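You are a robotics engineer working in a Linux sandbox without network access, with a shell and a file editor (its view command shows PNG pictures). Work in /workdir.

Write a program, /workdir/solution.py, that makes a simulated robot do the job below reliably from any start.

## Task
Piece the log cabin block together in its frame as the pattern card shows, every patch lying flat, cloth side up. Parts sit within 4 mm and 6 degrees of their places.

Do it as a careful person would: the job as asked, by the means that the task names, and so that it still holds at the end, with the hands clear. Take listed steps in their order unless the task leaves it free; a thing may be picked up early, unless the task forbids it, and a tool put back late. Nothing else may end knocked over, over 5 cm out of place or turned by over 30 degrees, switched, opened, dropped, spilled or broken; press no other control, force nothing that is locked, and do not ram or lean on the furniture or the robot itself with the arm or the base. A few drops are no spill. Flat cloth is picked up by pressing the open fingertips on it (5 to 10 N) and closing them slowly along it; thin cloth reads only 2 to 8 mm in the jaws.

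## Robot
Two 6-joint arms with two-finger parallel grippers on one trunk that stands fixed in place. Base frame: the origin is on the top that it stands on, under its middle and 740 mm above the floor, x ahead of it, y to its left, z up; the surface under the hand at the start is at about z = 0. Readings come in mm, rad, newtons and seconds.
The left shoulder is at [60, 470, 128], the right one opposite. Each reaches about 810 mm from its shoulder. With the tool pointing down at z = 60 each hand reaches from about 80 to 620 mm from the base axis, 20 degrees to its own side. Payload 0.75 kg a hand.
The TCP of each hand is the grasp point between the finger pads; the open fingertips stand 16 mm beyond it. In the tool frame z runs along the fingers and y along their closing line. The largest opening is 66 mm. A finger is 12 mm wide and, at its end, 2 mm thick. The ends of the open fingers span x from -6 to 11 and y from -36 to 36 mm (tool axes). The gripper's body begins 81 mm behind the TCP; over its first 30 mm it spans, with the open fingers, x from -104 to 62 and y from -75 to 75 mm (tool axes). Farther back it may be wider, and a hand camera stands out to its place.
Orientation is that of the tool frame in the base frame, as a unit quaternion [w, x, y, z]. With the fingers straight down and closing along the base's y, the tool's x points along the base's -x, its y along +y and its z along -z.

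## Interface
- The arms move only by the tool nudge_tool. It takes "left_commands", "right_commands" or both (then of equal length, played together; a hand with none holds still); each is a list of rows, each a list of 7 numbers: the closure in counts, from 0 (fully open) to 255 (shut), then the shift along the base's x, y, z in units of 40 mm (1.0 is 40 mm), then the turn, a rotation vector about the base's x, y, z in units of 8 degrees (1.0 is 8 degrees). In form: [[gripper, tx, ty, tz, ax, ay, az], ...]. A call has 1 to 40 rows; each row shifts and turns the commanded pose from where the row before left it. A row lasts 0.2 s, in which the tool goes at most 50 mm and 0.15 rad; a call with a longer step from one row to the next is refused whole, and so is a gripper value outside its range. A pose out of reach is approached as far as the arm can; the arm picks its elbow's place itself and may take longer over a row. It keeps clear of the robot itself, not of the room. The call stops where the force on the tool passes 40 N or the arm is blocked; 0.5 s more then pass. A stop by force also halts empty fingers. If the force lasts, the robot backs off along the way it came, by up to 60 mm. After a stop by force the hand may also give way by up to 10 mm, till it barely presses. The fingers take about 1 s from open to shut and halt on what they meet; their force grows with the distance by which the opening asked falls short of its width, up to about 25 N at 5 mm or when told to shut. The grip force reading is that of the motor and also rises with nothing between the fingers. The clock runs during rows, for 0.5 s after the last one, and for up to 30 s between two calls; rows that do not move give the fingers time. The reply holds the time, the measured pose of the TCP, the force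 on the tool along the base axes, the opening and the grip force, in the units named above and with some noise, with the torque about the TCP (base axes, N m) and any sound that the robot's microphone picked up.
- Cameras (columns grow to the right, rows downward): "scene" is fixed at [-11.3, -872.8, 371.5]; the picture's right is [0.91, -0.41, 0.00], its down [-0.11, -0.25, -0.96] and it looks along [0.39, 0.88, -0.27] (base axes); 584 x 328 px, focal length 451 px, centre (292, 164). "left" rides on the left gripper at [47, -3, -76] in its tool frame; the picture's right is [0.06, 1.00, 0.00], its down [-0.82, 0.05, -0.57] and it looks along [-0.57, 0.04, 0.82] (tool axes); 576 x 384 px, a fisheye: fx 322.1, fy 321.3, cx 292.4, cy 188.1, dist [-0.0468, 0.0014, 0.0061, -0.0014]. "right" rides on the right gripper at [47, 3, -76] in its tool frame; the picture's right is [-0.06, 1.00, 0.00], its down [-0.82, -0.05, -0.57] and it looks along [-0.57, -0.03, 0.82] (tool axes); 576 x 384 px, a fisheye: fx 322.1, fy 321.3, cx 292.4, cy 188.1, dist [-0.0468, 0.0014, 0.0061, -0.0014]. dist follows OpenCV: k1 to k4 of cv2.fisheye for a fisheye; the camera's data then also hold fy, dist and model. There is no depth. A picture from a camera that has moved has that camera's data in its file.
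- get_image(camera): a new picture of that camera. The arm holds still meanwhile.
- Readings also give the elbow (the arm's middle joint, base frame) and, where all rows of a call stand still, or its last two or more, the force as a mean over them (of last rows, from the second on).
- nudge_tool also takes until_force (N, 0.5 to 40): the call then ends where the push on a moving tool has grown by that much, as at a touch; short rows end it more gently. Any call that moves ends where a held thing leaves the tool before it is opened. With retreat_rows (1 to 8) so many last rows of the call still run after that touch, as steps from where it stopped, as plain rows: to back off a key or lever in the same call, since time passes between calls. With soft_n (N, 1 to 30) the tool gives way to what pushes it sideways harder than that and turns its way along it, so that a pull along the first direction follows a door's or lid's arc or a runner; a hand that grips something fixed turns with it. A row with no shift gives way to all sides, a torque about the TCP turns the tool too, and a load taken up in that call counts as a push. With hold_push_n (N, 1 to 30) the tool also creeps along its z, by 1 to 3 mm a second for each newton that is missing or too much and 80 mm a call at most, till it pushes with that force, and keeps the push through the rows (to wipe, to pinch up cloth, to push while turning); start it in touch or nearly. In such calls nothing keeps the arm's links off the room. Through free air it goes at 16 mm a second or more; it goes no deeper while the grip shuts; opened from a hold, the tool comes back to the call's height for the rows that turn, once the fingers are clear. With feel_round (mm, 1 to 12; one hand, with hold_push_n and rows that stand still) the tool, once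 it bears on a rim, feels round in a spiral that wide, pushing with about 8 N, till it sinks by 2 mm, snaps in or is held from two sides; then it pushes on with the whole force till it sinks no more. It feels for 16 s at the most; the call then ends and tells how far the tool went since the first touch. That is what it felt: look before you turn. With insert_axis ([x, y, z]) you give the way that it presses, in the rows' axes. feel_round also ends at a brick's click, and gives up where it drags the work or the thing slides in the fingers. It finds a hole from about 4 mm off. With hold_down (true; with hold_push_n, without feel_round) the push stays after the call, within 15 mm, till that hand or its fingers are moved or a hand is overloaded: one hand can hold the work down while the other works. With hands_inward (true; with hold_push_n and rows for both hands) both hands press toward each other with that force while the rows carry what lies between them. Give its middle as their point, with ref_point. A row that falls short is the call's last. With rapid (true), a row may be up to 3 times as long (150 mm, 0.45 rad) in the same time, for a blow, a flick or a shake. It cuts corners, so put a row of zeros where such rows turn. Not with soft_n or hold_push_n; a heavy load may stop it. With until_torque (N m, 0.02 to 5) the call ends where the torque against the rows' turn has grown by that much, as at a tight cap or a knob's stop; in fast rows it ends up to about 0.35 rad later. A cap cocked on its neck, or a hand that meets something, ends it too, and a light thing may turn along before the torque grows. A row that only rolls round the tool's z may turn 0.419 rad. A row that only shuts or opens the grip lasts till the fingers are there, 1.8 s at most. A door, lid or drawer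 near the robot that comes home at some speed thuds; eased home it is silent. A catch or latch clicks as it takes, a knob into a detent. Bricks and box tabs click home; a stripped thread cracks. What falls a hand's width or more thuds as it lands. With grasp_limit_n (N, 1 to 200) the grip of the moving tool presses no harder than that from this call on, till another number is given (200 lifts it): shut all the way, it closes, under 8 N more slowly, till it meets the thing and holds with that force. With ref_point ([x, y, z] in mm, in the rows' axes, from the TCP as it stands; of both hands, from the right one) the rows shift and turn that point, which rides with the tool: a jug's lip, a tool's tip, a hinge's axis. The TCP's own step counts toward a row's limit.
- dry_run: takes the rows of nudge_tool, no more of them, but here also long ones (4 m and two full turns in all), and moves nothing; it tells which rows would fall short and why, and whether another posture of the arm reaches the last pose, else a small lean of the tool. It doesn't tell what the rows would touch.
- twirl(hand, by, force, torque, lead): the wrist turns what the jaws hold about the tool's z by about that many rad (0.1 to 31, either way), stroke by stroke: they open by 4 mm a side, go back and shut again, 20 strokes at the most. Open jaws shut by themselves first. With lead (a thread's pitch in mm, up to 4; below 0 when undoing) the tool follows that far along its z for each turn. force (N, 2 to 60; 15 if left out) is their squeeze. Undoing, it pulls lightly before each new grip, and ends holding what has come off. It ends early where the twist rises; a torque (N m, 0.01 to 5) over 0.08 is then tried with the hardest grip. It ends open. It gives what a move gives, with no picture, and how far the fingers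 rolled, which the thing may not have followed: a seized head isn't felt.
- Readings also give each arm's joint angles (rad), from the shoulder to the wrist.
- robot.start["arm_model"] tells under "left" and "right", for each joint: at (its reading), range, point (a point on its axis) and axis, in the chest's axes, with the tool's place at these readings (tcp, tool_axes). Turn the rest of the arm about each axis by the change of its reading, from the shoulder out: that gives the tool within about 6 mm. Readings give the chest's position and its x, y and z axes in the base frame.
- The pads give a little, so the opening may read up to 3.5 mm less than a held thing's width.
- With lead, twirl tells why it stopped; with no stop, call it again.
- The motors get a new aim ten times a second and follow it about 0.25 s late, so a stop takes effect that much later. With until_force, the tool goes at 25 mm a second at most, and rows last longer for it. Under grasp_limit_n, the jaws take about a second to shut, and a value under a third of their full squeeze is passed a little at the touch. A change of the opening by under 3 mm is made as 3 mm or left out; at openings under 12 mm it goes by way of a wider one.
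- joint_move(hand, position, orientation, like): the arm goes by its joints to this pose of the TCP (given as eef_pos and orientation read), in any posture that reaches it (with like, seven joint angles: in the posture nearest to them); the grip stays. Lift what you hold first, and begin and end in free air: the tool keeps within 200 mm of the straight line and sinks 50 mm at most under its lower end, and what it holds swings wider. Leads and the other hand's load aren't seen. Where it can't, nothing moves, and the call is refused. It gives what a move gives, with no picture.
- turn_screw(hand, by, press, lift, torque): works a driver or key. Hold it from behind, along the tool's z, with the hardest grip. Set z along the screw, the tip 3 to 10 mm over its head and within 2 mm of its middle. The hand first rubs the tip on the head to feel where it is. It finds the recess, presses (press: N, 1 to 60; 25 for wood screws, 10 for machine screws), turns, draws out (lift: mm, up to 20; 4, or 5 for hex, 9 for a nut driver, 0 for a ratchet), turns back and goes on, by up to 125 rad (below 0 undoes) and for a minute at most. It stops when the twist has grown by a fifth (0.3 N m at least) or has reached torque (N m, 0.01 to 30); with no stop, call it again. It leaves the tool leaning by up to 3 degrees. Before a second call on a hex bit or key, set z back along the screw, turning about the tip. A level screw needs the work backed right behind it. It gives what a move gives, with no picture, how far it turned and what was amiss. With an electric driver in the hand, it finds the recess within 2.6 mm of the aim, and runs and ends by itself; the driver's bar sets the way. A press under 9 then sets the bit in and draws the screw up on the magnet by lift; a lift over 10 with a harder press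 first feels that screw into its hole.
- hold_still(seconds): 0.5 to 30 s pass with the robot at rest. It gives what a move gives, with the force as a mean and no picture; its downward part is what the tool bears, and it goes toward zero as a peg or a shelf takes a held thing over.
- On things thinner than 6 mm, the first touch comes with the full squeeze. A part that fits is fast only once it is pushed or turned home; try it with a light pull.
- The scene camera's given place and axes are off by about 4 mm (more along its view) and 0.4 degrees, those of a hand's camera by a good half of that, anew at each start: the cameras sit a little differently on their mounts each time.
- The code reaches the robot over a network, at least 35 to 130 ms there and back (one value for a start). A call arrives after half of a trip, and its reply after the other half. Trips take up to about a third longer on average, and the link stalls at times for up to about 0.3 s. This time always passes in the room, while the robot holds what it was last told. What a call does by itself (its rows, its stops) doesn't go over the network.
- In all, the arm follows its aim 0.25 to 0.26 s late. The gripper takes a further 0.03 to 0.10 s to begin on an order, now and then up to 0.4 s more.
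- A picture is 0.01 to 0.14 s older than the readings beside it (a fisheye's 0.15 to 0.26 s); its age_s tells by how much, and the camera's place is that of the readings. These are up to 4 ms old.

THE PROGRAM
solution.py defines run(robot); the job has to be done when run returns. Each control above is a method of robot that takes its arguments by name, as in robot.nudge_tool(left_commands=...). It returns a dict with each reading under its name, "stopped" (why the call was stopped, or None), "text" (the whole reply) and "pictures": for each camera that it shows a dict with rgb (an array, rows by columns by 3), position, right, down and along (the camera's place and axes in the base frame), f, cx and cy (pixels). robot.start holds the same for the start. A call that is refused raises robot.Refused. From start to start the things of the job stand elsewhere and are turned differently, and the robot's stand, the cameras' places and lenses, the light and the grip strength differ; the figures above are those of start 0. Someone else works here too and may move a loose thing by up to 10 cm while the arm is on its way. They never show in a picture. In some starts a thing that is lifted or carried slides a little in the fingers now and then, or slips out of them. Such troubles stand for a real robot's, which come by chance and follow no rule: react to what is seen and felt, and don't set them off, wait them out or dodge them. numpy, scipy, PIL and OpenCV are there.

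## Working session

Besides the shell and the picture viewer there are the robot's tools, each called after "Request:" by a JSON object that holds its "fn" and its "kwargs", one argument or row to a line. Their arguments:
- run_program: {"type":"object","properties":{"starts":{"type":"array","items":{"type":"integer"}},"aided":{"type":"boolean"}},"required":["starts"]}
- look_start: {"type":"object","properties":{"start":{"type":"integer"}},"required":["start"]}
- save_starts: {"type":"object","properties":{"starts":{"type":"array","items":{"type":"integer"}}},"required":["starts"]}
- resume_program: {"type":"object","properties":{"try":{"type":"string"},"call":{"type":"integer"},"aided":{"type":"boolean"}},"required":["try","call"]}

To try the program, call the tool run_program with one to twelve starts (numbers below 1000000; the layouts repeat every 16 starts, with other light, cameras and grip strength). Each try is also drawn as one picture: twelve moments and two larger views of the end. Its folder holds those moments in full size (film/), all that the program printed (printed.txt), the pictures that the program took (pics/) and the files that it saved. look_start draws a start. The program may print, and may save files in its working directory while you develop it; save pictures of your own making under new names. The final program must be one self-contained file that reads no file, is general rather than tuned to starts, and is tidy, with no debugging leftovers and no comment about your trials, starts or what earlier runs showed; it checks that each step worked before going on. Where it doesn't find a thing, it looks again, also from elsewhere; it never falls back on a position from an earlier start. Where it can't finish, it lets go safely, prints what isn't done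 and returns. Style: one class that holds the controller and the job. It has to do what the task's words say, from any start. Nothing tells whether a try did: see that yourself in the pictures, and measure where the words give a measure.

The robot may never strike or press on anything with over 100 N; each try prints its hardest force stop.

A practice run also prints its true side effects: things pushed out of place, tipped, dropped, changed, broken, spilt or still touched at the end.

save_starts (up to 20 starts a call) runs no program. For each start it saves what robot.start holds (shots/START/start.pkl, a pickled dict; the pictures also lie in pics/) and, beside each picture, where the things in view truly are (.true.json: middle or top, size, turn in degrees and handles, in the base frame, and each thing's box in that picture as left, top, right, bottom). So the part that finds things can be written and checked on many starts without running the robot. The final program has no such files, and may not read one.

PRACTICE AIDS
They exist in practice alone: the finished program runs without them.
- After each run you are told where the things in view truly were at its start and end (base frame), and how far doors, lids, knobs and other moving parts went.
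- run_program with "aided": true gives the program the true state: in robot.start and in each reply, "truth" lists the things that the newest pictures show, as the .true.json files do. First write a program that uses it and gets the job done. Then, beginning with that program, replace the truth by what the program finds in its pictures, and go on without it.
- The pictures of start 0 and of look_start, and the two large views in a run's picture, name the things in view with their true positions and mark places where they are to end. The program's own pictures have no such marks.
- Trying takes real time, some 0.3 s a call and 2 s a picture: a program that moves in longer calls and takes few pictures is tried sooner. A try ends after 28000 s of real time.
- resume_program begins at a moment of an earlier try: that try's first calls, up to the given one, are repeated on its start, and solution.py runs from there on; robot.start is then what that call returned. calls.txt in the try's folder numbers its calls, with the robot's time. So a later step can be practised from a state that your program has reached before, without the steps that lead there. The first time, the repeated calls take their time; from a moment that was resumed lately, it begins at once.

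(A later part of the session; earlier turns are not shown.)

```bash
cd /workdir; ls; ls src dev runs; wc -l src/*.py; cat src/build.sh; cat src/a_head.py src/b_arm.py
```

```text
dev
pics
runs
shots
solution.py
src
start0
tab.py
dev:
c2.py
cams0.pkl
cams1.pkl
cams5.pkl
cams9.pkl
camsb0.pkl
camsb1.pkl
camsb5.pkl
camsb9.pkl
common.py
e1.py
e2.py
e3.py
e4.py
eng.py
fake.py
kin.py
log.pkl
mont.py
rp.py
rq.py
say.txt
t1.py
t10.py
t11.py
t12.py
t13.py
t14.py
t15.py
t16.py
t17.py
t18.py
t19.py
t2.pkl
t2.py
t20.py
t3.py
t4.py
t5.py
t6.py
t7.py
t8.py
t9.py
v0.py

runs:
002_start1
003_start0
004_start0
004_start1
004_start5
004_start9
005_start0
006_start0
006_start3
007_start0
008_start2
008_start4
008_start5
008_start7
009_start17
009_start19
009_start22
009_start24
009_start25
009_start26
009_start27
009_start28
009_start29
009_start30
009_start31

src:
a_head.py
b_arm.py
build.sh
c_see.py
d_find.py
e_job.py
f_main.py
x_dev1.py
x_run1.py
x_run2.py
  360 src/a_head.py
  215 src/b_arm.py
  247 src/c_see.py
  216 src/d_find.py
  289 src/e_job.py
   72 src/f_main.py
  148 src/x_dev1.py
   59 src/x_run1.py
   10 src/x_run2.py
 1616 total
#!/bin/sh
cd /workdir/src; cat a_head.py b_arm.py c_see.py d_find.py e_job.py f_main.py "$@" > ../solution.py
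"""Piece a log cabin block together in its frame, as the pattern card shows.

Every picture of a hand camera is matched against a box model of the frame and
the patches. One Kalman filter learns from it where these lie and how each arm's
readings are off. The patches are laid from the outer round inward, each
measured in the hand, let into its slot and checked there.
Lengths are in mm, angles in rad, and a pose is a pair (position, axes).
"""
import itertools
import time
from contextlib import contextmanager
from functools import lru_cache
from types import SimpleNamespace

import cv2
import numpy as np
from scipy.ndimage import gaussian_filter1d
from scipy.spatial.transform import Rotation

# The block: each patch's length in cells and its colour relative to the table's.
PITCH, WIDTH, THICK = 28.0, 27.0, 18.0
CLOTHS = {
    "red": (1, (0.97, 0.36, 0.42)), "cream": (1, (1.27, 1.33, 1.36)),
    "yellow": (2, (1.20, 1.11, 0.48)), "green": (2, (0.46, 0.82, 0.60)),
    "teal": (3, (0.31, 0.78, 0.95)), "pink": (3, (1.23, 0.93, 1.22)),
    "white": (4, (1.31, 1.45, 1.72)), "blue": (4, (0.33, 0.52, 1.06)),
    "purple": (5, (0.56, 0.41, 0.98)), "orange": (5, (1.30, 0.95, 0.57)),
    "beige": (6, (1.07, 1.01, 0.92)), "brown": (6, (0.60, 0.46, 0.43)),
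    "black": (7, (0.33, 0.35, 0.43)),
}
TABLE_COLOUR, PAPER_COLOUR = (1.0, 1.0, 1.0), (1.15, 1.2, 1.35)
RIM_COLOUR, FLOOR_COLOUR = (0.56, 0.46, 0.42), (0.96, 0.91, 0.80)
SIDE_SHADE = 0.5
BEVEL = np.array([0.2, 0.15, 1.3])      # by this much a box looks smaller than it is
INNER, OUTER, FLOOR = 99.0, 117.0, 8.0  # the frame's half widths and its floor's height
BRACKET = (55.0, 140.0)                 # its corner brackets lie between these half widths
FOOT, TABLE_REACH = 110.0, 680.0        # the radius of an arm's foot; how far aside patches are sought

# The card: half its size, its slope, and the middle and cell size of its drawing.
CARD_HALF, CARD_SLOPE = np.array([151.0, 210.0, 1.0]), np.radians(62)
DRAWING_AT, DRAWING_CELL = np.array([4.0, -72.0]), 34.4

# The hand, in tool axes. Finger outlines are given from the pad's face outward.
FULL_OPENING = 65.9
TIP = np.array([4.0, 0.0, 15.7])
TIP_EDGES = np.array([[(12.8, 7.1, -1.4), (9.0, 0.85, 15.65)], [(9.0, 0, 15.65), (-1.1, 0, 15.65)],
                      [(-1.1, 0, 15.65), (-4.5, 0, -4.35)]])
FINGER = np.array([(9, 0, 16), (22, 25, -35), (29, 21, -48), (28, 27, -52), (20, 32, -56),
                   (0, 70, -60), (-40, 70, -70), (-40, 0, -70), (-14, 0, -50), (-1.1, 0, 16)])
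HAND_HULL = np.array([*itertools.product(np.linspace(-104, 62, 5), np.linspace(-75, 75, 5), (-81, -160)),
                      *itertools.product((-6, 11), (-36, 36), (16,)),
                      *itertools.product((70,), (-25, 25), (-60,))], float)
DOWN = np.diag([-1.0, 1.0, -1.0])
GAZE = np.array([-0.47, 0.0, 0.883])    # the camera's free line of sight between the fingertips

# An arm: its joints among the readings, their give (rad per N m) and their friction (rad).
JOINTS = [0, 1, 3, 4, 5, 6]
GIVE = np.array([0, 2.2, 3.3, 20, 20, 0]) * 1e-3
FRICTION = np.array([2.8, 0.5, 0.5, 2.2, 3.5, 2.4]) * 1e-3
FRICTION_PER_LOAD = np.array([0, 1.8, 1.8, 0, 0, 0]) * 1e-3
STOP_SCATTER = np.array([1.5, 2.5, 4, 2.5, 4, 3]) * 1e-3

# What the filter learns about an arm, and how far each figure may be off at first.
OFFSETS, MOUNT, BASE, LINKS, LOCAL = (slice(0, 6), slice(6, 12), slice(12, 18), slice(18, 20),
                                      slice(20, 26))
ARM_DOUBT = np.array([0.02, 0.02, 0.02, 0.04, 0.04, 0.05, 2, 2, 2.5, 0.005, 0.005, 0.005,
                      5, 4, 2, 0.007, 0.007, 0.002, 2, 2, 0.6, 0.6, 0.5, 0.002, 0.002, 0.002])
AS_READ = np.zeros(len(ARM_DOUBT))

GRAIN, SPAN = PITCH / 10, 320           # a picture laid out on a plane: pixel size and side
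GRIP_DEPTH = 8.0                        # how far the fingertips reach down a patch's sides
CARRY_HEIGHT = 55.0                     # nothing travels lower than this
OUTWARD = (0.0, 1.8, 2.0, 1.3)          # each round lies this far out, to leave room in the middle
STATIONS = [(x, side * y) for side in (-1, 1)
            for x, y in ((480, 150), (500, 400), (320, 290), (220, 420), (170, 150))]

# How a patch may shift and turn, in its own axes and per mm of doubt: lying flat, and held.
RESTING = np.array([1, 1, 0.1, 0.002, 0.002, 0.03])
HELD = np.array([1, 0.2, 0.5, 0.005, 0.015, 0.005])


class Trouble(Exception):
    """A step did not work; the job may still go on in another way."""


@contextmanager
def reported():
    """Print a Trouble and go on."""
    try:
        yield
    except Trouble as trouble:
        print(trouble)


def turn(vector):
    return cv2.Rodrigues(np.asarray(vector, float))[0]


def turn_of(axes):
    return Rotation.from_matrix(axes).as_rotvec()


def about_y(angle):
    c, s = np.cos(angle), np.sin(angle)
    return np.array([[c, 0, s], [0, 1, 0], [-s, 0, c]])


def about_z(angle):
    c, s = np.cos(angle), np.sin(angle)
    return np.array([[c, -s, 0], [s, c, 0], [0, 0, 1]])


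def yaw_of(axes):
    return np.arctan2(axes[1, 0], axes[0, 0])


def wrap(angle, period):
    return (angle + period / 2) % period - period / 2


def compose(a, b):
    return a[0] + a[1] @ b[0], a[1] @ b[1]


def invert(pose):
    return -pose[1].T @ pose[0], pose[1].T


def carry(pose, points):
    return pose[0] + points @ pose[1].T


def shifted(pose, twist):
    return pose[0] + twist[:3], turn(twist[3:]) @ pose[1]


def raised(pose, height):
    return pose[0] + [0, 0, height], pose[1]


def spun(pose, angle):
    return pose[0], pose[1] @ about_z(angle)


def lying(x, y, yaw, base=0.0):
    """The pose of a patch that lies flat at this height."""
    return np.array([x, y, base + THICK / 2]), about_z(yaw)


def twist_to(a, b):
    return np.r_[b[0] - a[0], turn_of(b[1] @ a[1].T)]


def twists(pose_of, values):
    """How a pose shifts and turns with each of the values it depends on."""
    base = pose_of(values)
    return np.array([twist_to(base, pose_of(values + 1e-5 * e)) for e in np.eye(len(values))]).T * 1e5


def corners(half):
    return np.array(list(itertools.product((-1, 1), repeat=3))) * half


def tool_axes(yaw, lean):
    """Fingers down and closing across the yaw; a positive lean points them along it."""
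    return about_z(yaw) @ about_y(-lean) @ DOWN


def heading_of(tool):
    return yaw_of(-tool[1])


def camera_of(picture):
    u, _, v = np.linalg.svd(np.array([picture["right"], picture["down"], picture["along"]]).T)
    return np.array(picture["position"], float), u @ v


def lens_stretch(lens, angle):
    return 1 + sum(k * angle ** (2 * i + 2) for i, k in enumerate(lens["dist"]))


def project(lens, camera, points):
    """The pixels at which a fisheye camera sees the points."""
    seen = (points - camera[0]) @ camera[1]
    radius = np.hypot(seen[..., 0], seen[..., 1]) + 1e-9
    angle = np.minimum(np.arctan2(radius, seen[..., 2]), 1.4)
    scale = angle * lens_stretch(lens, angle) / radius
    return seen[..., :2] * scale[..., None] * [lens["f"], lens["fy"]] + [lens["cx"], lens["cy"]]


def rays(lens, camera, pixels):
    flat = (pixels - [lens["cx"], lens["cy"]]) / [lens["f"], lens["fy"]]
    radius = angle = np.linalg.norm(flat, axis=-1, keepdims=True) + 1e-9
    for _ in range(5):
        angle = radius / lens_stretch(lens, angle)
    return np.concatenate([flat / radius * np.sin(angle), np.cos(angle)], -1) @ camera[1].T


def cast(origin, directions, boxes):
    """For each ray the first box that it meets, whether on its top, and how far off."""
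    axes, halves = np.array([b.pose[1] for b in boxes]), np.array([b.half for b in boxes])
    start = np.array([(origin - b.pose[0]) @ b.pose[1] for b in boxes])
    step = np.einsum("mji,nj->nmi", axes, directions) + 1e-12
    a, b = (-halves - start) / step, (halves - start) / step
    entries = np.minimum(a, b)
    entry = entries.max(-1)
    entry = np.where((entry > 0) & (entry < np.maximum(a, b).min(-1)), entry, 1e6)
    each, first = np.arange(len(directions)), entry.argmin(1)
    return first, entries[each, first].argmax(-1) == 2, entry[each, first]


def sample(image, pixels, **options):
    """The image's values at pixels given in an array of any shape."""
    at = pixels.reshape(len(pixels), -1, 2).astype(np.float32)
    values = cv2.remap(image, at[..., 0], at[..., 1], cv2.INTER_LINEAR, **options)
    return values.reshape(pixels.shape[:-1] + image.shape[2:])


def log_colour(colour):
    return np.log(colour + 10.0)


def colour_error(seen, due):
    """How two colours differ: in brightness, and (squared) in hue."""
    error = log_colour(seen) - log_colour(due)
    brightness = error.mean(-1)
    return brightness, ((error - brightness[..., None]) ** 2).sum(-1)


def unlikeness(seen, colour):
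    """From 0 to 1: how little what is seen is like a colour, in dimmer or brighter light."""
    misfits = []
    for light in (0.6, 0.8, 1.0, 1.25):
        brightness, hue = colour_error(seen, np.minimum(light * colour, 255).astype(np.float32))
        misfits.append(hue / 0.07 ** 2 + (brightness / 0.15) ** 2 + (np.log(light) / 0.4) ** 2)
    return 1 - 1 / (1 + np.min(misfits, axis=0) / 4)


def moved_by(image, columns, rows=0):
    """The image with each pixel taken from so many columns and rows farther on."""
    return np.roll(image, (-rows, -columns), (0, 1))


def turned(image, yaw):
    """A laid-out picture in axes turned by this yaw."""
    matrix = cv2.getRotationMatrix2D(((SPAN - 1) / 2,) * 2, float(np.degrees(yaw)), 1)
    return cv2.warpAffine(image.astype(np.float32), matrix, (SPAN, SPAN))


@lru_cache(None)
def edge_stretches(half):
    """A box's eight level edges in stretches of five points, and the edge of each."""
    stretches, edges = [], []
    for edge, (axis, side, level) in enumerate(itertools.product((0, 1), (-1, 1), (-1, 1))):
        count = round(half[axis] / 4.5)
        points = np.zeros((count, 5, 3))
        points[..., axis] = np.linspace(1.5 - half[axis], half[axis] - 1.5, count * 5).reshape(-1, 5)
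        points[..., 1 - axis], points[..., 2] = side * half[1 - axis], level * half[2]
        stretches.append(points)
        edges += [edge] * count
    return np.concatenate(stretches), np.array(edges)


def normals_of(pixels):
    along = pixels[:, -1] - pixels[:, 0]
    return along[:, ::-1] * [-1, 1] / (np.linalg.norm(along, axis=1, keepdims=True) + 1e-9)


def colour_steps(image, hidden, pixels, due, shaded, reach):
    """Across each stretch: the offsets of colour steps and how much each is like the one due."""
    offsets = np.arange(-reach - 3.0, reach + 4)
    grid = pixels[:, :, None] + normals_of(pixels)[:, None, None] * offsets[:, None]
    profile = np.sort(sample(image, grid, borderMode=cv2.BORDER_REPLICATE), 1)[:, 1:4].mean(1)
    covered = sample(hidden, grid[:, ::2], borderValue=1).any(1)
    step = due[1] - due[0]
    size = np.linalg.norm(step, axis=1, keepdims=True)
    slope = np.einsum("npc,nc->np", gaussian_filter1d(profile, 0.8, 1, order=1), step / size)
    before, here, after = slope[:, 2:-4], slope[:, 3:-3], slope[:, 4:-2]
    peak = (here > before) & (here >= after) & (here > 1.5) & ~covered[:, 1:-5] & ~covered[:, 5:-1]
    fraction = 0.5 * (before - after) / np.minimum(before + after - 2 * here, -1e-6)
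    light0, hue0 = colour_error(profile[:, 1:-5], due[0][:, None])
    light1, hue1 = colour_error(profile[:, 5:-1], due[1][:, None])
    shaded = shaded[..., None]
    misfit = ((np.array([hue0, hue1]) / np.where(shaded, 0.3, 0.2) ** 2).sum(0)
              + ((light0 - light1) / np.where(shaded.any(0), 0.7, 0.4)) ** 2
              + ((light0 + light1) / 1.2) ** 2)
    likeness = peak * here ** 2 / (here ** 2 + (2 + 0.06 * size) ** 2) / (1 + misfit / 4) ** 2
    return offsets[3:-3] + peak * fraction, likeness, ~covered[:, reach + 1:reach + 6].any(1)


def nearest_steps(offsets, likeness, spread):
    """The offset of the likely step near each stretch, and the trust in it."""
    weights = likeness * np.exp(-0.5 * (offsets / spread[:, None]) ** 2)
    total = weights.sum(1)
    return (weights * offsets).sum(1) / (total + 1e-12), total / (total + 0.08)


def log_cabin(quarter, sense):
    """The slots (x, y, yaw) of a log cabin block, from its middle round and round outward."""
    low, high, slots = np.zeros(2), np.zeros(2), [(0.0, 0.0, 0.0)]
    for strip in range(len(CLOTHS) - 1):
        side = (quarter + sense * strip) % 4
        axis, edge = side % 2, high if side < 2 else low
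        edge[axis] += 1 if side < 2 else -1
        middle = (low + high) / 2
        middle[axis] = edge[axis]
        slots.append((*(middle * PITCH), np.pi / 2 * (1 - axis)))
    return slots


def limb_points(arm, joints, errors):
    """The elbow, the wrist and the tool's pose at these joint readings."""
    q = (joints + errors[OFFSETS]) * arm.signs
    shoulder, base = shifted((arm.shoulder, np.eye(3)), errors[BASE])
    upper, fore = arm.links + errors[LINKS]
    waist = base @ about_z(q[0])
    forearm = waist @ about_y(q[1] + q[2])
    elbow = shoulder + upper * waist @ about_y(q[1] + arm.crook)[:, 2]
    wrist = elbow + fore * forearm[:, 2]
    axes = forearm @ about_z(q[3]) @ about_y(q[4]) @ about_z(q[5])
    return elbow, wrist, shifted((wrist + arm.hand * axes[:, 2], axes), errors[LOCAL])


def tool_pose(arm, joints, errors):
    return limb_points(arm, joints, errors)[2]


def camera_pose(arm, joints, errors):
    return compose(tool_pose(arm, joints, errors), shifted(arm.mount, errors[MOUNT]))


def joints_for(arm, pose):
    """The joint readings at which the tool truly has this pose; None if out of reach."""
    base = shifted((arm.shoulder, np.eye(3)), arm.errors[BASE])
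    position, axes = compose(invert(base), shifted(pose, -arm.errors[LOCAL]))
    upper, fore = arm.links + arm.errors[LINKS]
    wrist = position - arm.hand * axes[:, 2]
    span = np.linalg.norm(wrist)
    if not 130 < span < upper + fore - 8:
        return None
    waist = np.arctan2(wrist[1], wrist[0])
    lift = np.arccos(wrist[2] / span) - np.arccos((upper ** 2 + span ** 2 - fore ** 2) / (2 * upper * span))
    bend = np.arccos((span ** 2 - upper ** 2 - fore ** 2) / (2 * upper * fore))
    hand = (about_z(waist) @ about_y(lift + bend)).T @ axes
    joints = np.array([waist, lift - arm.crook, bend + arm.crook, np.arctan2(hand[1, 2], hand[0, 2]),
                       np.arccos(hand[2, 2]), np.arctan2(hand[2, 1], -hand[2, 0])])
    joints = joints * arm.signs - arm.errors[OFFSETS]
    inside = (joints > arm.limits[:, 0] + 0.07) & (joints < arm.limits[:, 1] - 0.07)
    return joints if inside.all() and joints[4] > 0.3 else None


def gravity_load(arm, joints):
    """The torque of the arm's own weight on each joint, in N m."""
    def energy(q):
        elbow, wrist, tool = limb_points(arm, q, AS_READ)
        return 9.81e-3 * (1.05 * elbow[2] + 0.85 * wrist[2] + 0.45 * tool[0][2])
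    level = energy(joints)
    return np.array([level - energy(joints + 1e-4 * e) for e in np.eye(6)]) * 1e4


class Quilter:
    """The controller and the job."""

    def __init__(self, robot):
        self.robot = robot
        self.arms = [self.new_arm(name, i) for i, name in enumerate(("left", "right"))]
        slots = (slice(i, i + 6) for i in itertools.count(2 * len(ARM_DOUBT), 6))
        self.frame = SimpleNamespace(name="frame", pose=None, holder=None, index=next(slots))
        self.patches = [
            SimpleNamespace(name=name, cells=cells, colour=np.array(colour), pose=None, holder=None,
                            half=np.array([cells * PITCH - 1, WIDTH, THICK]) / 2, index=next(slots),
                            slot=None, hints=[], last=None, unsure=False, tries=0)
            for name, (cells, colour) in CLOTHS.items()]
        self.doubt = np.diag(np.r_[ARM_DOUBT, ARM_DOUBT, np.ones(6 + 6 * len(self.patches))] ** 2)
        self.card = self.active = None
        self.read(robot.start)
        for arm in self.arms:
            sagged = arm.joints - GIVE * gravity_load(arm, arm.joints)
            arm.aim, arm.last_look = tool_pose(arm, sagged, AS_READ), arm.joints

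    def new_arm(self, name, number):
        start = self.robot.start
        model = {key: np.array(value, float) for key, value in start["arm_model"][name].items()}
        shoulder, elbow, wrist = model["point"][[1, 3, 5]]
        upper, side = elbow - shoulder, np.sign(model["axis"][0, 2])
        ahead = np.cross(model["axis"][1], [0, 0, 1])
        return SimpleNamespace(
            name=name, signs=np.array([side, 1, 1, side, 1, side]), limits=model["range"][JOINTS],
            shoulder=shoulder + start["chest position"], hand=np.linalg.norm(model["tcp"] - wrist),
            links=np.linalg.norm([upper, wrist - elbow], axis=1),
            crook=np.arctan2(upper @ ahead, upper[2]) - model["at"][1],
            mount=compose(invert(self.read_pose(start, name)), camera_of(start["pictures"][name])),
            index=slice(number * len(ARM_DOUBT), (number + 1) * len(ARM_DOUBT)), errors=AS_READ.copy(),
            friction=np.ones(6), lag_doubt=np.diag([3, 3, 6, 0.01, 0.01, 0.01] + [0.25] * 6) ** 2,
            grip=0, load=None)

    # ------------------------------------------------------------------ moving

    @staticmethod
    def read_pose(reply, name):
        axes = Rotation.from_quat(np.roll(reply[name + "_orientation"], -1)).as_matrix()
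        return np.array(reply[name + "_eef_pos"], float), axes

    @staticmethod
    def refine_joints(arm, pose):
        """Sharpen the coarse joint readings with the tool's pose as it is read."""
        weights = np.array([10, 10, 10, 1200, 1200, 1200.0])
        slopes = twists(lambda q: tool_pose(arm, q, AS_READ), arm.joints) * weights[:, None]
        miss = twist_to(tool_pose(arm, arm.joints, AS_READ), pose) * weights
        arm.joints = arm.joints + np.linalg.solve(slopes.T @ slopes + 2000 ** 2 * np.eye(6), slopes.T @ miss)

    def read(self, reply):
        for arm in self.arms:
            arm.joints = np.array(reply[arm.name + "_joint angles"])[JOINTS]
            arm.opening = reply[arm.name + "_width"]
            self.refine_joints(arm, self.read_pose(reply, arm.name))

    def tool(self, arm):
        return tool_pose(arm, arm.joints, arm.errors)

    def play(self, arm, rows):
        """Run rows of nudge_tool; a stop or a patch that leaves the fingers is raised as Trouble."""
        for first in range(0, len(rows), 40):
            reply = self.robot.nudge_tool(**{arm.name + "_commands": rows[first:first + 40]})
            self.read(reply)
            if reply["stopped"]:
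                arm.aim = self.read_pose(reply, arm.name)
                arm.lag_doubt[:6, :6] += np.diag([3, 3, 4, 0.01, 0.01, 0.01]) ** 2
            if arm.load and arm.opening < THICK - 5:
                self.lose(arm.load, "slipped out of the fingers")
            if reply["stopped"]:
                raise Trouble(f"the {arm.name} arm {reply['stopped']}")

    @staticmethod
    def closure(opening):
        return round(255 * (1 - opening / FULL_OPENING))

    def set_opening(self, arm, opening):
        arm.grip = self.closure(opening)
        self.play(arm, [[arm.grip, 0, 0, 0, 0, 0, 0]])

    def follow(self, arm, path, learn=True):
        """Go through joint positions, aiming past each by the joints' sag and friction."""
        rows, start, last, push = [], arm.joints, arm.joints, np.zeros(6)
        for joints in path:
            load = gravity_load(arm, joints)
            push = np.clip(push + (joints - last) / 0.0007, -1, 1)
            drag = push * (FRICTION + FRICTION_PER_LOAD * np.abs(load))
            order = joints - GIVE * load + drag * arm.friction
            aim = tool_pose(arm, order, AS_READ)
            step = twist_to(arm.aim, aim)
            count = 1 + int(max(np.linalg.norm(step[:3]) / 48, np.linalg.norm(step[3:]) / 0.145))
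            rows += [[arm.grip, *(step / count / np.repeat([40, np.radians(8)], 3)).tolist()]] * count
            arm.aim, last = aim, joints
        self.play(arm, rows)
        if learn:
            stuck = (np.abs(push) == 1) & (np.abs(arm.joints - start) < 0.0004)
            self.learn_lag(arm, order, drag, arm.joints - last - 0.002 * push * stuck,
                           min(1.0, np.abs(last - start).max() / 0.5))

    @staticmethod
    def learn_lag(arm, order, drag, miss, far):
        """From where the joints came to rest, correct the commanded pose and their friction."""
        doubt = arm.lag_doubt
        doubt[:6, :6] += np.diag(np.repeat([0.4 + 1.5 * far, 0.001 + 0.003 * far], 3) ** 2)
        slopes = np.c_[np.linalg.inv(twists(lambda q: tool_pose(arm, q, AS_READ), order)), -np.diag(drag)]
        scatter = np.diag((STOP_SCATTER * (1 + far)) ** 2)
        sureness = np.linalg.inv(slopes @ doubt @ slopes.T + scatter)
        gain = doubt @ slopes.T @ sureness
        change = gain @ miss / max(1, np.sqrt(miss @ sureness @ miss) / 4)
        arm.aim = shifted(arm.aim, change[:6])
        arm.friction = np.clip(arm.friction + change[6:], 0.4, 2.0)
        arm.lag_doubt = doubt - gain @ slopes @ doubt

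    def hull(self, arm):
        """Points round the hand and what it holds, in tool axes."""
        if arm.load is None:
            return HAND_HULL
        return np.vstack([HAND_HULL, carry(arm.load.pose, corners(arm.load.half))])

    def room(self, arm, pose):
        """How far the hand at this pose keeps from the card, the trunk and the arms' feet."""
        points = carry(pose, self.hull(arm))
        if self.card is None:
            to_card = 470 + 0.5 * points[:, 2] - points[:, 0]
        else:
            x, y, z = carry(invert(self.card), points).T
            to_card = np.max([np.abs(y) - CARD_HALF[1] - 15, x - CARD_HALF[0] - 15, z], axis=0)
        posts = np.array([(0, 0)] + [other.shoulder[:2] for other in self.arms])
        to_posts = np.linalg.norm(points[:, None, :2] - posts, axis=-1) - 55
        return min(to_card.min(), to_posts.min())

    def strain(self, arm, pose, room):
        """How awkward a pose is for the arm, if it can be had with this much room at all."""
        joints = joints_for(arm, raised(pose, 15))
        free = -np.inf if joints is None else self.room(arm, pose)
        if free < room:
            return np.inf
        excess = [(0.75 + arm.crook - joints[2]) / 0.3, (abs(joints[5]) - 2.5) / 0.4, (30 - free) / 15]
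        return np.square(np.maximum(excess, 0)).sum() + 0.02 * abs(joints[5])

    def within_reach(self, arm, pose):
        """Joints for this pose, or for the nearest one toward the arm's easy reach."""
        outward = np.r_[pose[0][:2] - arm.shoulder[:2], 0]
        outward *= np.sign(np.linalg.norm(outward) - 350) / np.linalg.norm(outward)
        for pull in range(0, 150, 4):
            joints = joints_for(arm, (pose[0] - pull * outward, pose[1]))
            if joints is not None:
                return joints
        raise Trouble(f"the {arm.name} arm cannot reach {pose[0].round()}")

    def glide(self, arm, pose, learn=True):
        """A short, nearly straight move."""
        goal = self.within_reach(arm, pose)
        count = 2 + int(np.linalg.norm(pose[0] - self.tool(arm)[0]) / 12)
        count = max(count, int(np.abs(goal - arm.joints).max() / 0.08))
        self.follow(arm, np.linspace(arm.joints, goal, count + 1)[1:], learn)

    def settle(self, arm, pose, level=0.6, height=1.2, tries=6, learn=True):
        """Glide till the fingertips and what they hold are within these margins of the pose."""
        points = carry(arm.load.pose, corners(arm.load.half)) if arm.load else TIP[None]
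        for attempt in range(tries + 1):
            miss = carry(pose, points) - carry(self.tool(arm), points)
            if np.abs(miss[:, :2]).max() < level and abs(miss[:, 2].mean()) < height:
                return True
            if attempt < tries:
                self.glide(arm, pose, learn)
        return False

    def rise(self, arm):
        tool = self.tool(arm)
        low = carry(tool, self.hull(arm))[:, 2].min()
        if low < CARRY_HEIGHT - 10:
            self.glide(arm, raised(tool, CARRY_HEIGHT - low))

    def travel(self, arm, goal):
        """Swing to the goal's joints, high over the patches and clear of the card."""
        self.rise(arm)
        hull, ends = self.hull(arm), [self.tool(arm), tool_pose(arm, goal, arm.errors)]
        lows = [carry(end, hull)[:, 2].min() for end in ends]
        distance, angle = np.linalg.norm(twist_to(*ends).reshape(2, 3), axis=1)
        angle = max(angle, np.abs(goal - arm.joints).max())
        count = 3 + int(max(distance / (22 if arm.load else 30), angle / 0.1))
        speeds = np.minimum(np.minimum(np.arange(1, count + 1), np.arange(count, 0, -1)), 3)
        needed = min(15, *(self.room(arm, end) - 2 for end in ends))
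        for pull in range(0, 300, 40):
            path = []
            for t in np.cumsum(speeds)[:-1] / speeds.sum():
                position, axes = tool_pose(arm, arm.joints + t * (goal - arm.joints), arm.errors)
                low = carry((position, axes), hull)[:, 2].min()
                position[2] += max(0, np.interp(t, (0, 1), lows) - low)
                outward = position[:2] - arm.shoulder[:2]
                position[:2] -= pull * np.sin(np.pi * t) * outward / np.linalg.norm(outward)
                path.append(self.within_reach(arm, (position, axes)))
            if all(self.room(arm, tool_pose(arm, joints, arm.errors)) > needed for joints in path):
                break
        else:
            raise Trouble(f"the {arm.name} arm finds no free way")
        self.follow(arm, path + [goal])
        if np.linalg.norm(self.tool(arm)[0] - ends[1][0]) > 20:
            arm.lag_doubt[:6, :6] += np.diag([20, 20, 20, 0.1, 0.1, 0.1]) ** 2
            raise Trouble(f"the {arm.name} arm fell short of {ends[1][0].round()}")

    def park(self, arm):
        """Fold the arm back on its own side, high over the table."""
        position = arm.shoulder + [240, 0, 130]
        if np.linalg.norm(self.tool(arm)[0] - position) > 40:
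            self.travel(arm, self.within_reach(arm, (position, tool_axes(0, 0))))

    def take_turn(self, arm):
        for other in self.arms:
            if other is not arm:
                self.park(other)
        self.active = arm
```

```bash
cd /workdir; cat src/c_see.py
```

```text
    # ------------------------------------------------------------------ seeing

    def boxes(self, change=None):
        """The scene as coloured boxes, under a trial change of the filter's state."""
        def box(pose, half, colour, body=None, origin=None):
            return SimpleNamespace(pose=pose, half=np.array(half), colour=colour, body=body, origin=origin)

        if change is None:
            change = np.zeros(len(self.doubt))
        scene = [box((np.array([0, 0, -5.0]), np.eye(3)), (3000, 3000, 5), TABLE_COLOUR)]
        if self.card is not None:
            scene.append(box(self.card, CARD_HALF, PAPER_COLOUR))
        if self.frame.pose is not None:
            frame = shifted(self.frame.pose, change[self.frame.index])
            for quarter in range(4):
                axes = about_z(quarter * np.pi / 2)
                rim = compose(frame, (axes @ [(INNER + OUTER) / 2, 0, THICK / 2], axes))
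                half = np.array([(OUTER - INNER) / 2, OUTER, THICK / 2]) - BEVEL
                scene.append(box(rim, half, RIM_COLOUR, self.frame, frame[0]))
            scene.append(box(frame, (INNER + 0.3, INNER + 0.3, FLOOR), FLOOR_COLOUR, self.frame, frame[0]))
        for patch in self.patches:
            if patch.pose is not None:
                pose, arm = shifted(patch.pose, change[patch.index]), patch.holder
                if arm:
                    pose = compose(tool_pose(arm, arm.joints, arm.errors + change[arm.index]), pose)
                scene.append(box(pose, patch.half - BEVEL, patch.colour, patch, pose[0]))
        return scene

    def put(self, body, pose, doubt):
        """Give a body a fresh pose, with the spread of each of its six figures."""
        body.pose = pose
        self.doubt[body.index] = self.doubt[:, body.index] = 0
        self.loosen(body, doubt)

    def loosen(self, body, doubt):
        """Let a body shift and turn by this much more, along and about its own axes."""
        spread = np.kron(np.eye(2), body.pose[1]) * doubt
        self.doubt[body.index, body.index] += spread @ spread.T

    def pose_of(self, patch):
        return compose(self.tool(patch.holder), patch.pose) if patch.holder else patch.pose

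    def lose(self, patch, why):
        """Forget where a patch is, but for its last place, and raise that as Trouble."""
        patch.last, patch.pose = self.pose_of(patch)[0], None
        if patch.holder:
            patch.holder.load = patch.holder = None
        raise Trouble(f"the {patch.name} patch {why}")

    def snap(self, arm):
        """A new picture from the arm's camera, with the fingers masked and the exposure."""
        time.sleep(0.2)
        picture = self.robot.get_image(camera=arm.name)["pictures"][arm.name]
        self.refine_joints(arm, compose(camera_of(picture), invert(arm.mount)))
        kept = np.exp(-np.abs(arm.joints - arm.last_look).sum() / 0.8 - 0.02)
        local = slice(arm.index.start + LOCAL.start, arm.index.stop)
        arm.errors[LOCAL] *= kept
        self.doubt[local] *= kept
        self.doubt[:, local] *= kept
        self.doubt[local, local] += np.diag(ARM_DOUBT[LOCAL] ** 2 * (1 - kept ** 2))
        arm.last_look = arm.joints
        view = SimpleNamespace(arm=arm, lens=picture, joints=arm.joints, hidden=self.finger_mask(arm, picture),
                               image=cv2.GaussianBlur(picture["rgb"].astype(np.float32), (0, 0), 0.6))
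        boxes, pixels, first, on_top = self.faces(view)
        level = on_top & np.array([abs(box.pose[1][2, 2]) > 0.8 for box in boxes])[first]
        ratios = sample(view.image, pixels) / np.array([box.colour for box in boxes])[first]
        view.table = np.median(ratios[level] if level.any() else ratios, axis=0)
        return view

    @staticmethod
    def finger_mask(arm, lens):
        rows, columns = np.indices(lens["rgb"].shape[:2])
        mask = (np.hypot(columns - lens["cx"], rows - lens["cy"]) > 335).astype(np.uint8)
        outline = np.linspace(FINGER, np.roll(FINGER, -1, 0), 8, axis=1).reshape(-1, 3)
        for side in (-1, 1):
            points = (outline + [0, arm.opening / 2, 0]) * [1, side, 1]
            pixels = project(lens, shifted(arm.mount, arm.errors[MOUNT]), points)
            cv2.fillPoly(mask, [pixels.round().astype(np.int32)], 1)
        return cv2.dilate(mask, np.ones((11, 11), np.uint8))

    @staticmethod
    def camera(view):
        return camera_pose(view.arm, view.joints, view.arm.errors)

    def faces(self, view):
        """For a grid of free pixels, the box that each should show and whether its top."""
        pixels = np.argwhere(view.hidden[::6, ::6] == 0)[:, ::-1] * 6.0
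        boxes, camera = self.boxes(), self.camera(view)
        first, on_top, distance = cast(camera[0], rays(view.lens, camera, pixels), boxes)
        near = distance < 1.8 * np.quantile(distance, 0.3)
        return boxes, pixels[near], first[near], on_top[near]

    def find_fingertips(self, view):
        """Learn from the open fingertips' outline how the camera sits on the hand."""
        arm, spans = view.arm, np.linspace(0.15, 0.85, 20)
        edges = TIP_EDGES[:, :1] + spans[:, None] * (TIP_EDGES[:, 1:] - TIP_EDGES[:, :1])
        edges = edges.reshape(-1, 5, 3) + [0, arm.opening / 2, 0]
        points = np.concatenate([edges, edges[:, ::-1] * [1, -1, 1]])
        due = np.array([np.tile(share * view.table, (len(points), 1)) for share in (0.2, 1)])
        mount, prior = np.zeros(6), np.diag(ARM_DOUBT[MOUNT] ** -2.0)
        for spread in (8, 5, 3, 2, 1.5, 1):
            camera = shifted(arm.mount, mount)
            pixels = project(view.lens, camera, points)
            offsets, likeness, _ = colour_steps(view.image, 0 * view.hidden, pixels, due,
                                                np.ones(due.shape[:2], bool), 20)
            miss, trust = nearest_steps(offsets, likeness, np.full(len(points), spread))
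            slopes = -self.edge_slopes(view, camera, points[:, 2], normals_of(pixels), camera[0])
            weighted = slopes.T * trust / spread ** 2
            sureness = weighted @ slopes + prior
            mount += np.linalg.solve(sureness, weighted @ miss - prior @ mount)
        if trust.mean() < 0.6:
            return False
        index = slice(arm.index.start + MOUNT.start, arm.index.start + MOUNT.stop)
        arm.errors[MOUNT], self.doubt[index, index] = mount, np.linalg.inv(sureness)
        return True

    @staticmethod
    def edge_slopes(view, camera, points, normals, origins):
        """How edge points move across their edges in the picture as their body shifts and turns."""
        steps = (project(view.lens, camera, points[:, None] + 0.01 * np.eye(3))
                 - project(view.lens, camera, points)[:, None])
        slopes = np.einsum("nic,nc->ni", steps, normals) / 0.01
        return np.c_[slopes, np.cross(points - origins, slopes)]

    def outline(self, view, camera, boxes):
        """The edge stretches in plain sight, with the colours due on their two sides."""
        drawn = [(i, *edge_stretches(tuple(box.half))) for i, box in enumerate(boxes) if box.body]
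        owner = np.concatenate([np.full(len(edges), i) for i, _, edges in drawn])
        edge = np.concatenate([edges for _, _, edges in drawn])
        local = np.concatenate([stretches[:, 2] for _, stretches, _ in drawn])
        points = np.concatenate([carry(boxes[i].pose, stretches) for i, stretches, _ in drawn])
        pixels = project(view.lens, camera, points)
        distance = np.linalg.norm(points[:, 2] - camera[0], axis=1)
        clear = cast(camera[0], (points[:, 2] - camera[0]) / distance[:, None], boxes)[2] > distance - 0.5
        colours, due, shaded = np.array([box.colour for box in boxes]) * view.table, [], []
        for side in (-1.5, 1.5):
            beside = rays(view.lens, camera, pixels[:, 2] + side * normals_of(pixels))
            first, on_top, _ = cast(camera[0], beside, boxes)
            due.append(np.minimum(colours[first] * np.where(on_top, 1, SIDE_SHADE)[:, None], 255))
            shaded.append(~on_top)
        contrast = np.linalg.norm(due[1] - due[0], axis=1)
        inside = ((pixels[:, 2] > 3) & (pixels[:, 2] < np.subtract(view.hidden.shape[::-1], 4))).all(1)
        keep = clear & inside & (contrast > 8) & (np.linalg.norm(pixels[:, 4] - pixels[:, 0], axis=1) > 3)
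        return SimpleNamespace(owner=owner[keep], edge=edge[keep], local=local[keep], pixels=pixels[keep],
                               due=np.array(due)[:, keep], shaded=np.array(shaded)[:, keep],
                               contrast=contrast[keep], normals=normals_of(pixels[keep]))

    def predict(self, view, outline, change, arm_twists):
        """How far the stretches have moved under a change of state, and their slopes to it."""
        arm, boxes = view.arm, self.boxes(change)
        camera = camera_pose(arm, view.joints, arm.errors + change[arm.index])
        owners = [boxes[i] for i in outline.owner]
        points = np.array([carry(box.pose, local) for box, local in zip(owners, outline.local)])
        moved = ((project(view.lens, camera, points) - outline.pixels[:, 2]) * outline.normals).sum(1)
        own = self.edge_slopes(view, camera, points, outline.normals, np.array([box.origin for box in owners]))
        slopes = np.zeros((len(points), len(change)))
        slopes[:, arm.index] = -np.c_[own[:, :3], np.cross(points - camera[0], own[:, :3])] @ arm_twists
        for i in np.unique(outline.owner):
            body, rows = boxes[i].body, outline.owner == i
            if body.holder:
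                slopes[rows, arm.index] = 0
                own[rows] = own[rows] @ np.kron(np.eye(2), self.tool(body.holder)[1])
            slopes[rows, body.index] = own[rows]
        return moved, slopes, np.linalg.norm(own[:, :3], axis=1)

    def match(self, view, frame_seen=None):
        """Fit the scene's edges to a picture, from coarse to fine; nothing is kept yet."""
        arm, change, unit = view.arm, np.zeros(len(self.doubt)), np.eye(len(self.doubt))
        if frame_seen is not None:
            change[self.frame.index] = twist_to(self.frame.pose, frame_seen)
        arm_twists = twists(lambda errors: camera_pose(arm, view.joints, errors), arm.errors)
        for stage in itertools.count():
            boxes, camera = self.boxes(change), camera_pose(arm, view.joints, arm.errors + change[arm.index])
            outline = self.outline(view, camera, boxes)
            if len(outline.owner) < 3:
                return SimpleNamespace(change=0 * change, doubt=self.doubt, support={})
            _, slopes, scale = self.predict(view, outline, change, arm_twists)
            unsure = np.minimum(np.sqrt(((slopes @ self.doubt) * slopes).sum(1)), 24) * 0.55 ** stage
            offsets, likeness, seen = colour_steps(view.image, view.hidden, outline.pixels, outline.due,
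                                                   outline.shaded, int(2.5 * unsure.max()) + 5)
            bias = 0.25 ** 2 + (scale * np.where(outline.edge % 2, 0.25, 0.7)) ** 2
            edge = 8 * outline.owner + outline.edge
            for share in (1, 0.8, 0.65):
                moved, slopes, _ = self.predict(view, outline, change, arm_twists)
                spread = np.sqrt(0.8 + 2 * bias + (share * unsure) ** 2)
                miss, trust = nearest_steps(offsets - moved[:, None], likeness, spread)
                fellows = np.bincount(edge, trust)[edge]
                weighted = slopes.T * trust / (0.15 + bias * fellows / 2 + (share * unsure) ** 2)
                doubt = np.linalg.solve(unit + self.doubt @ weighted @ slopes, self.doubt)
                change = doubt @ (weighted @ (miss + slopes @ change))
            if stage and unsure.max() < 0.8:
                return SimpleNamespace(change=change, doubt=(doubt + doubt.T) / 2, outline=outline, trust=trust,
                                       seen=seen, miss=miss, moved=moved,
                                       support=self.support(boxes, outline, trust, seen))

    @staticmethod
    def support(boxes, outline, trust, seen):
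        """For each body in sight, the share that was found of each long side and each end."""
        names = np.array([boxes[i].body.name for i in outline.owner])
        weights = seen * np.minimum(outline.contrast / 50, 1)
        support = {}
        for name in set(names[seen]):
            sides = [weights * (names == name) * (outline.edge // 2 == side) for side in range(4)]
            support[name] = [side @ trust / side.sum() if side.sum() > 0.9 else None for side in sides]
        return support

    @staticmethod
    def confirms(fit, body):
        """Whether a body's long sides and ends, so far as they are in sight, were found."""
        sides = fit.support.get(body.name, [])
        pairs = [[share for share in pair if share is not None] for pair in (sides[:2], sides[2:])]
        return any(pairs) and all(max(pair) > 0.5 for pair in pairs if pair)

    def keep(self, fit):
        """Take a fit over as the filter's new state."""
        for arm in self.arms:
            arm.errors = arm.errors + fit.change[arm.index]
        for body in [self.frame, *self.patches]:
            if body.pose is not None:
                body.pose = shifted(body.pose, fit.change[body.index])
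        self.doubt = fit.doubt
        return fit

    def look(self, arm):
        return self.keep(self.match(self.snap(arm)))

    def face(self, arms, point, distance, heading=None, slant=0.2):
        """Turn one arm's camera on a point, as near as may be at this heading and slant from plumb."""
        choices = []
        for arm, yaw, lean, share in itertools.product(arms, np.radians(range(0, 360, 15)),
                                                       np.radians(range(-30, 50, 10)), (1, 0.8)):
            axes = tool_axes(yaw, lean)
            pose = (point - axes @ (share * distance * GAZE + arm.mount[0]), axes)
            joints = joints_for(arm, pose)
            if joints is not None and carry(pose, HAND_HULL)[:, 2].min() > CARRY_HEIGHT:
                cost = (3 * abs(np.arccos(-(axes @ GAZE)[2]) - slant) + 2 * (1 - share)
                        + 0.5 * self.strain(arm, pose, 30) + 0.2 * np.abs(joints - arm.joints).max()
                        + (0 if heading is None else abs(wrap(yaw - heading, 2 * np.pi)))
                        + 1.5 * (arm is not self.active))
                choices.append((cost, arm, joints))
        cost, arm, joints = min(choices, key=lambda choice: choice[0], default=(np.inf, None, None))
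        if cost == np.inf:
            raise Trouble(f"no camera can face {np.round(point)}")
        self.take_turn(arm)
        arm.grip = 0
        self.travel(arm, joints)
        return arm
```

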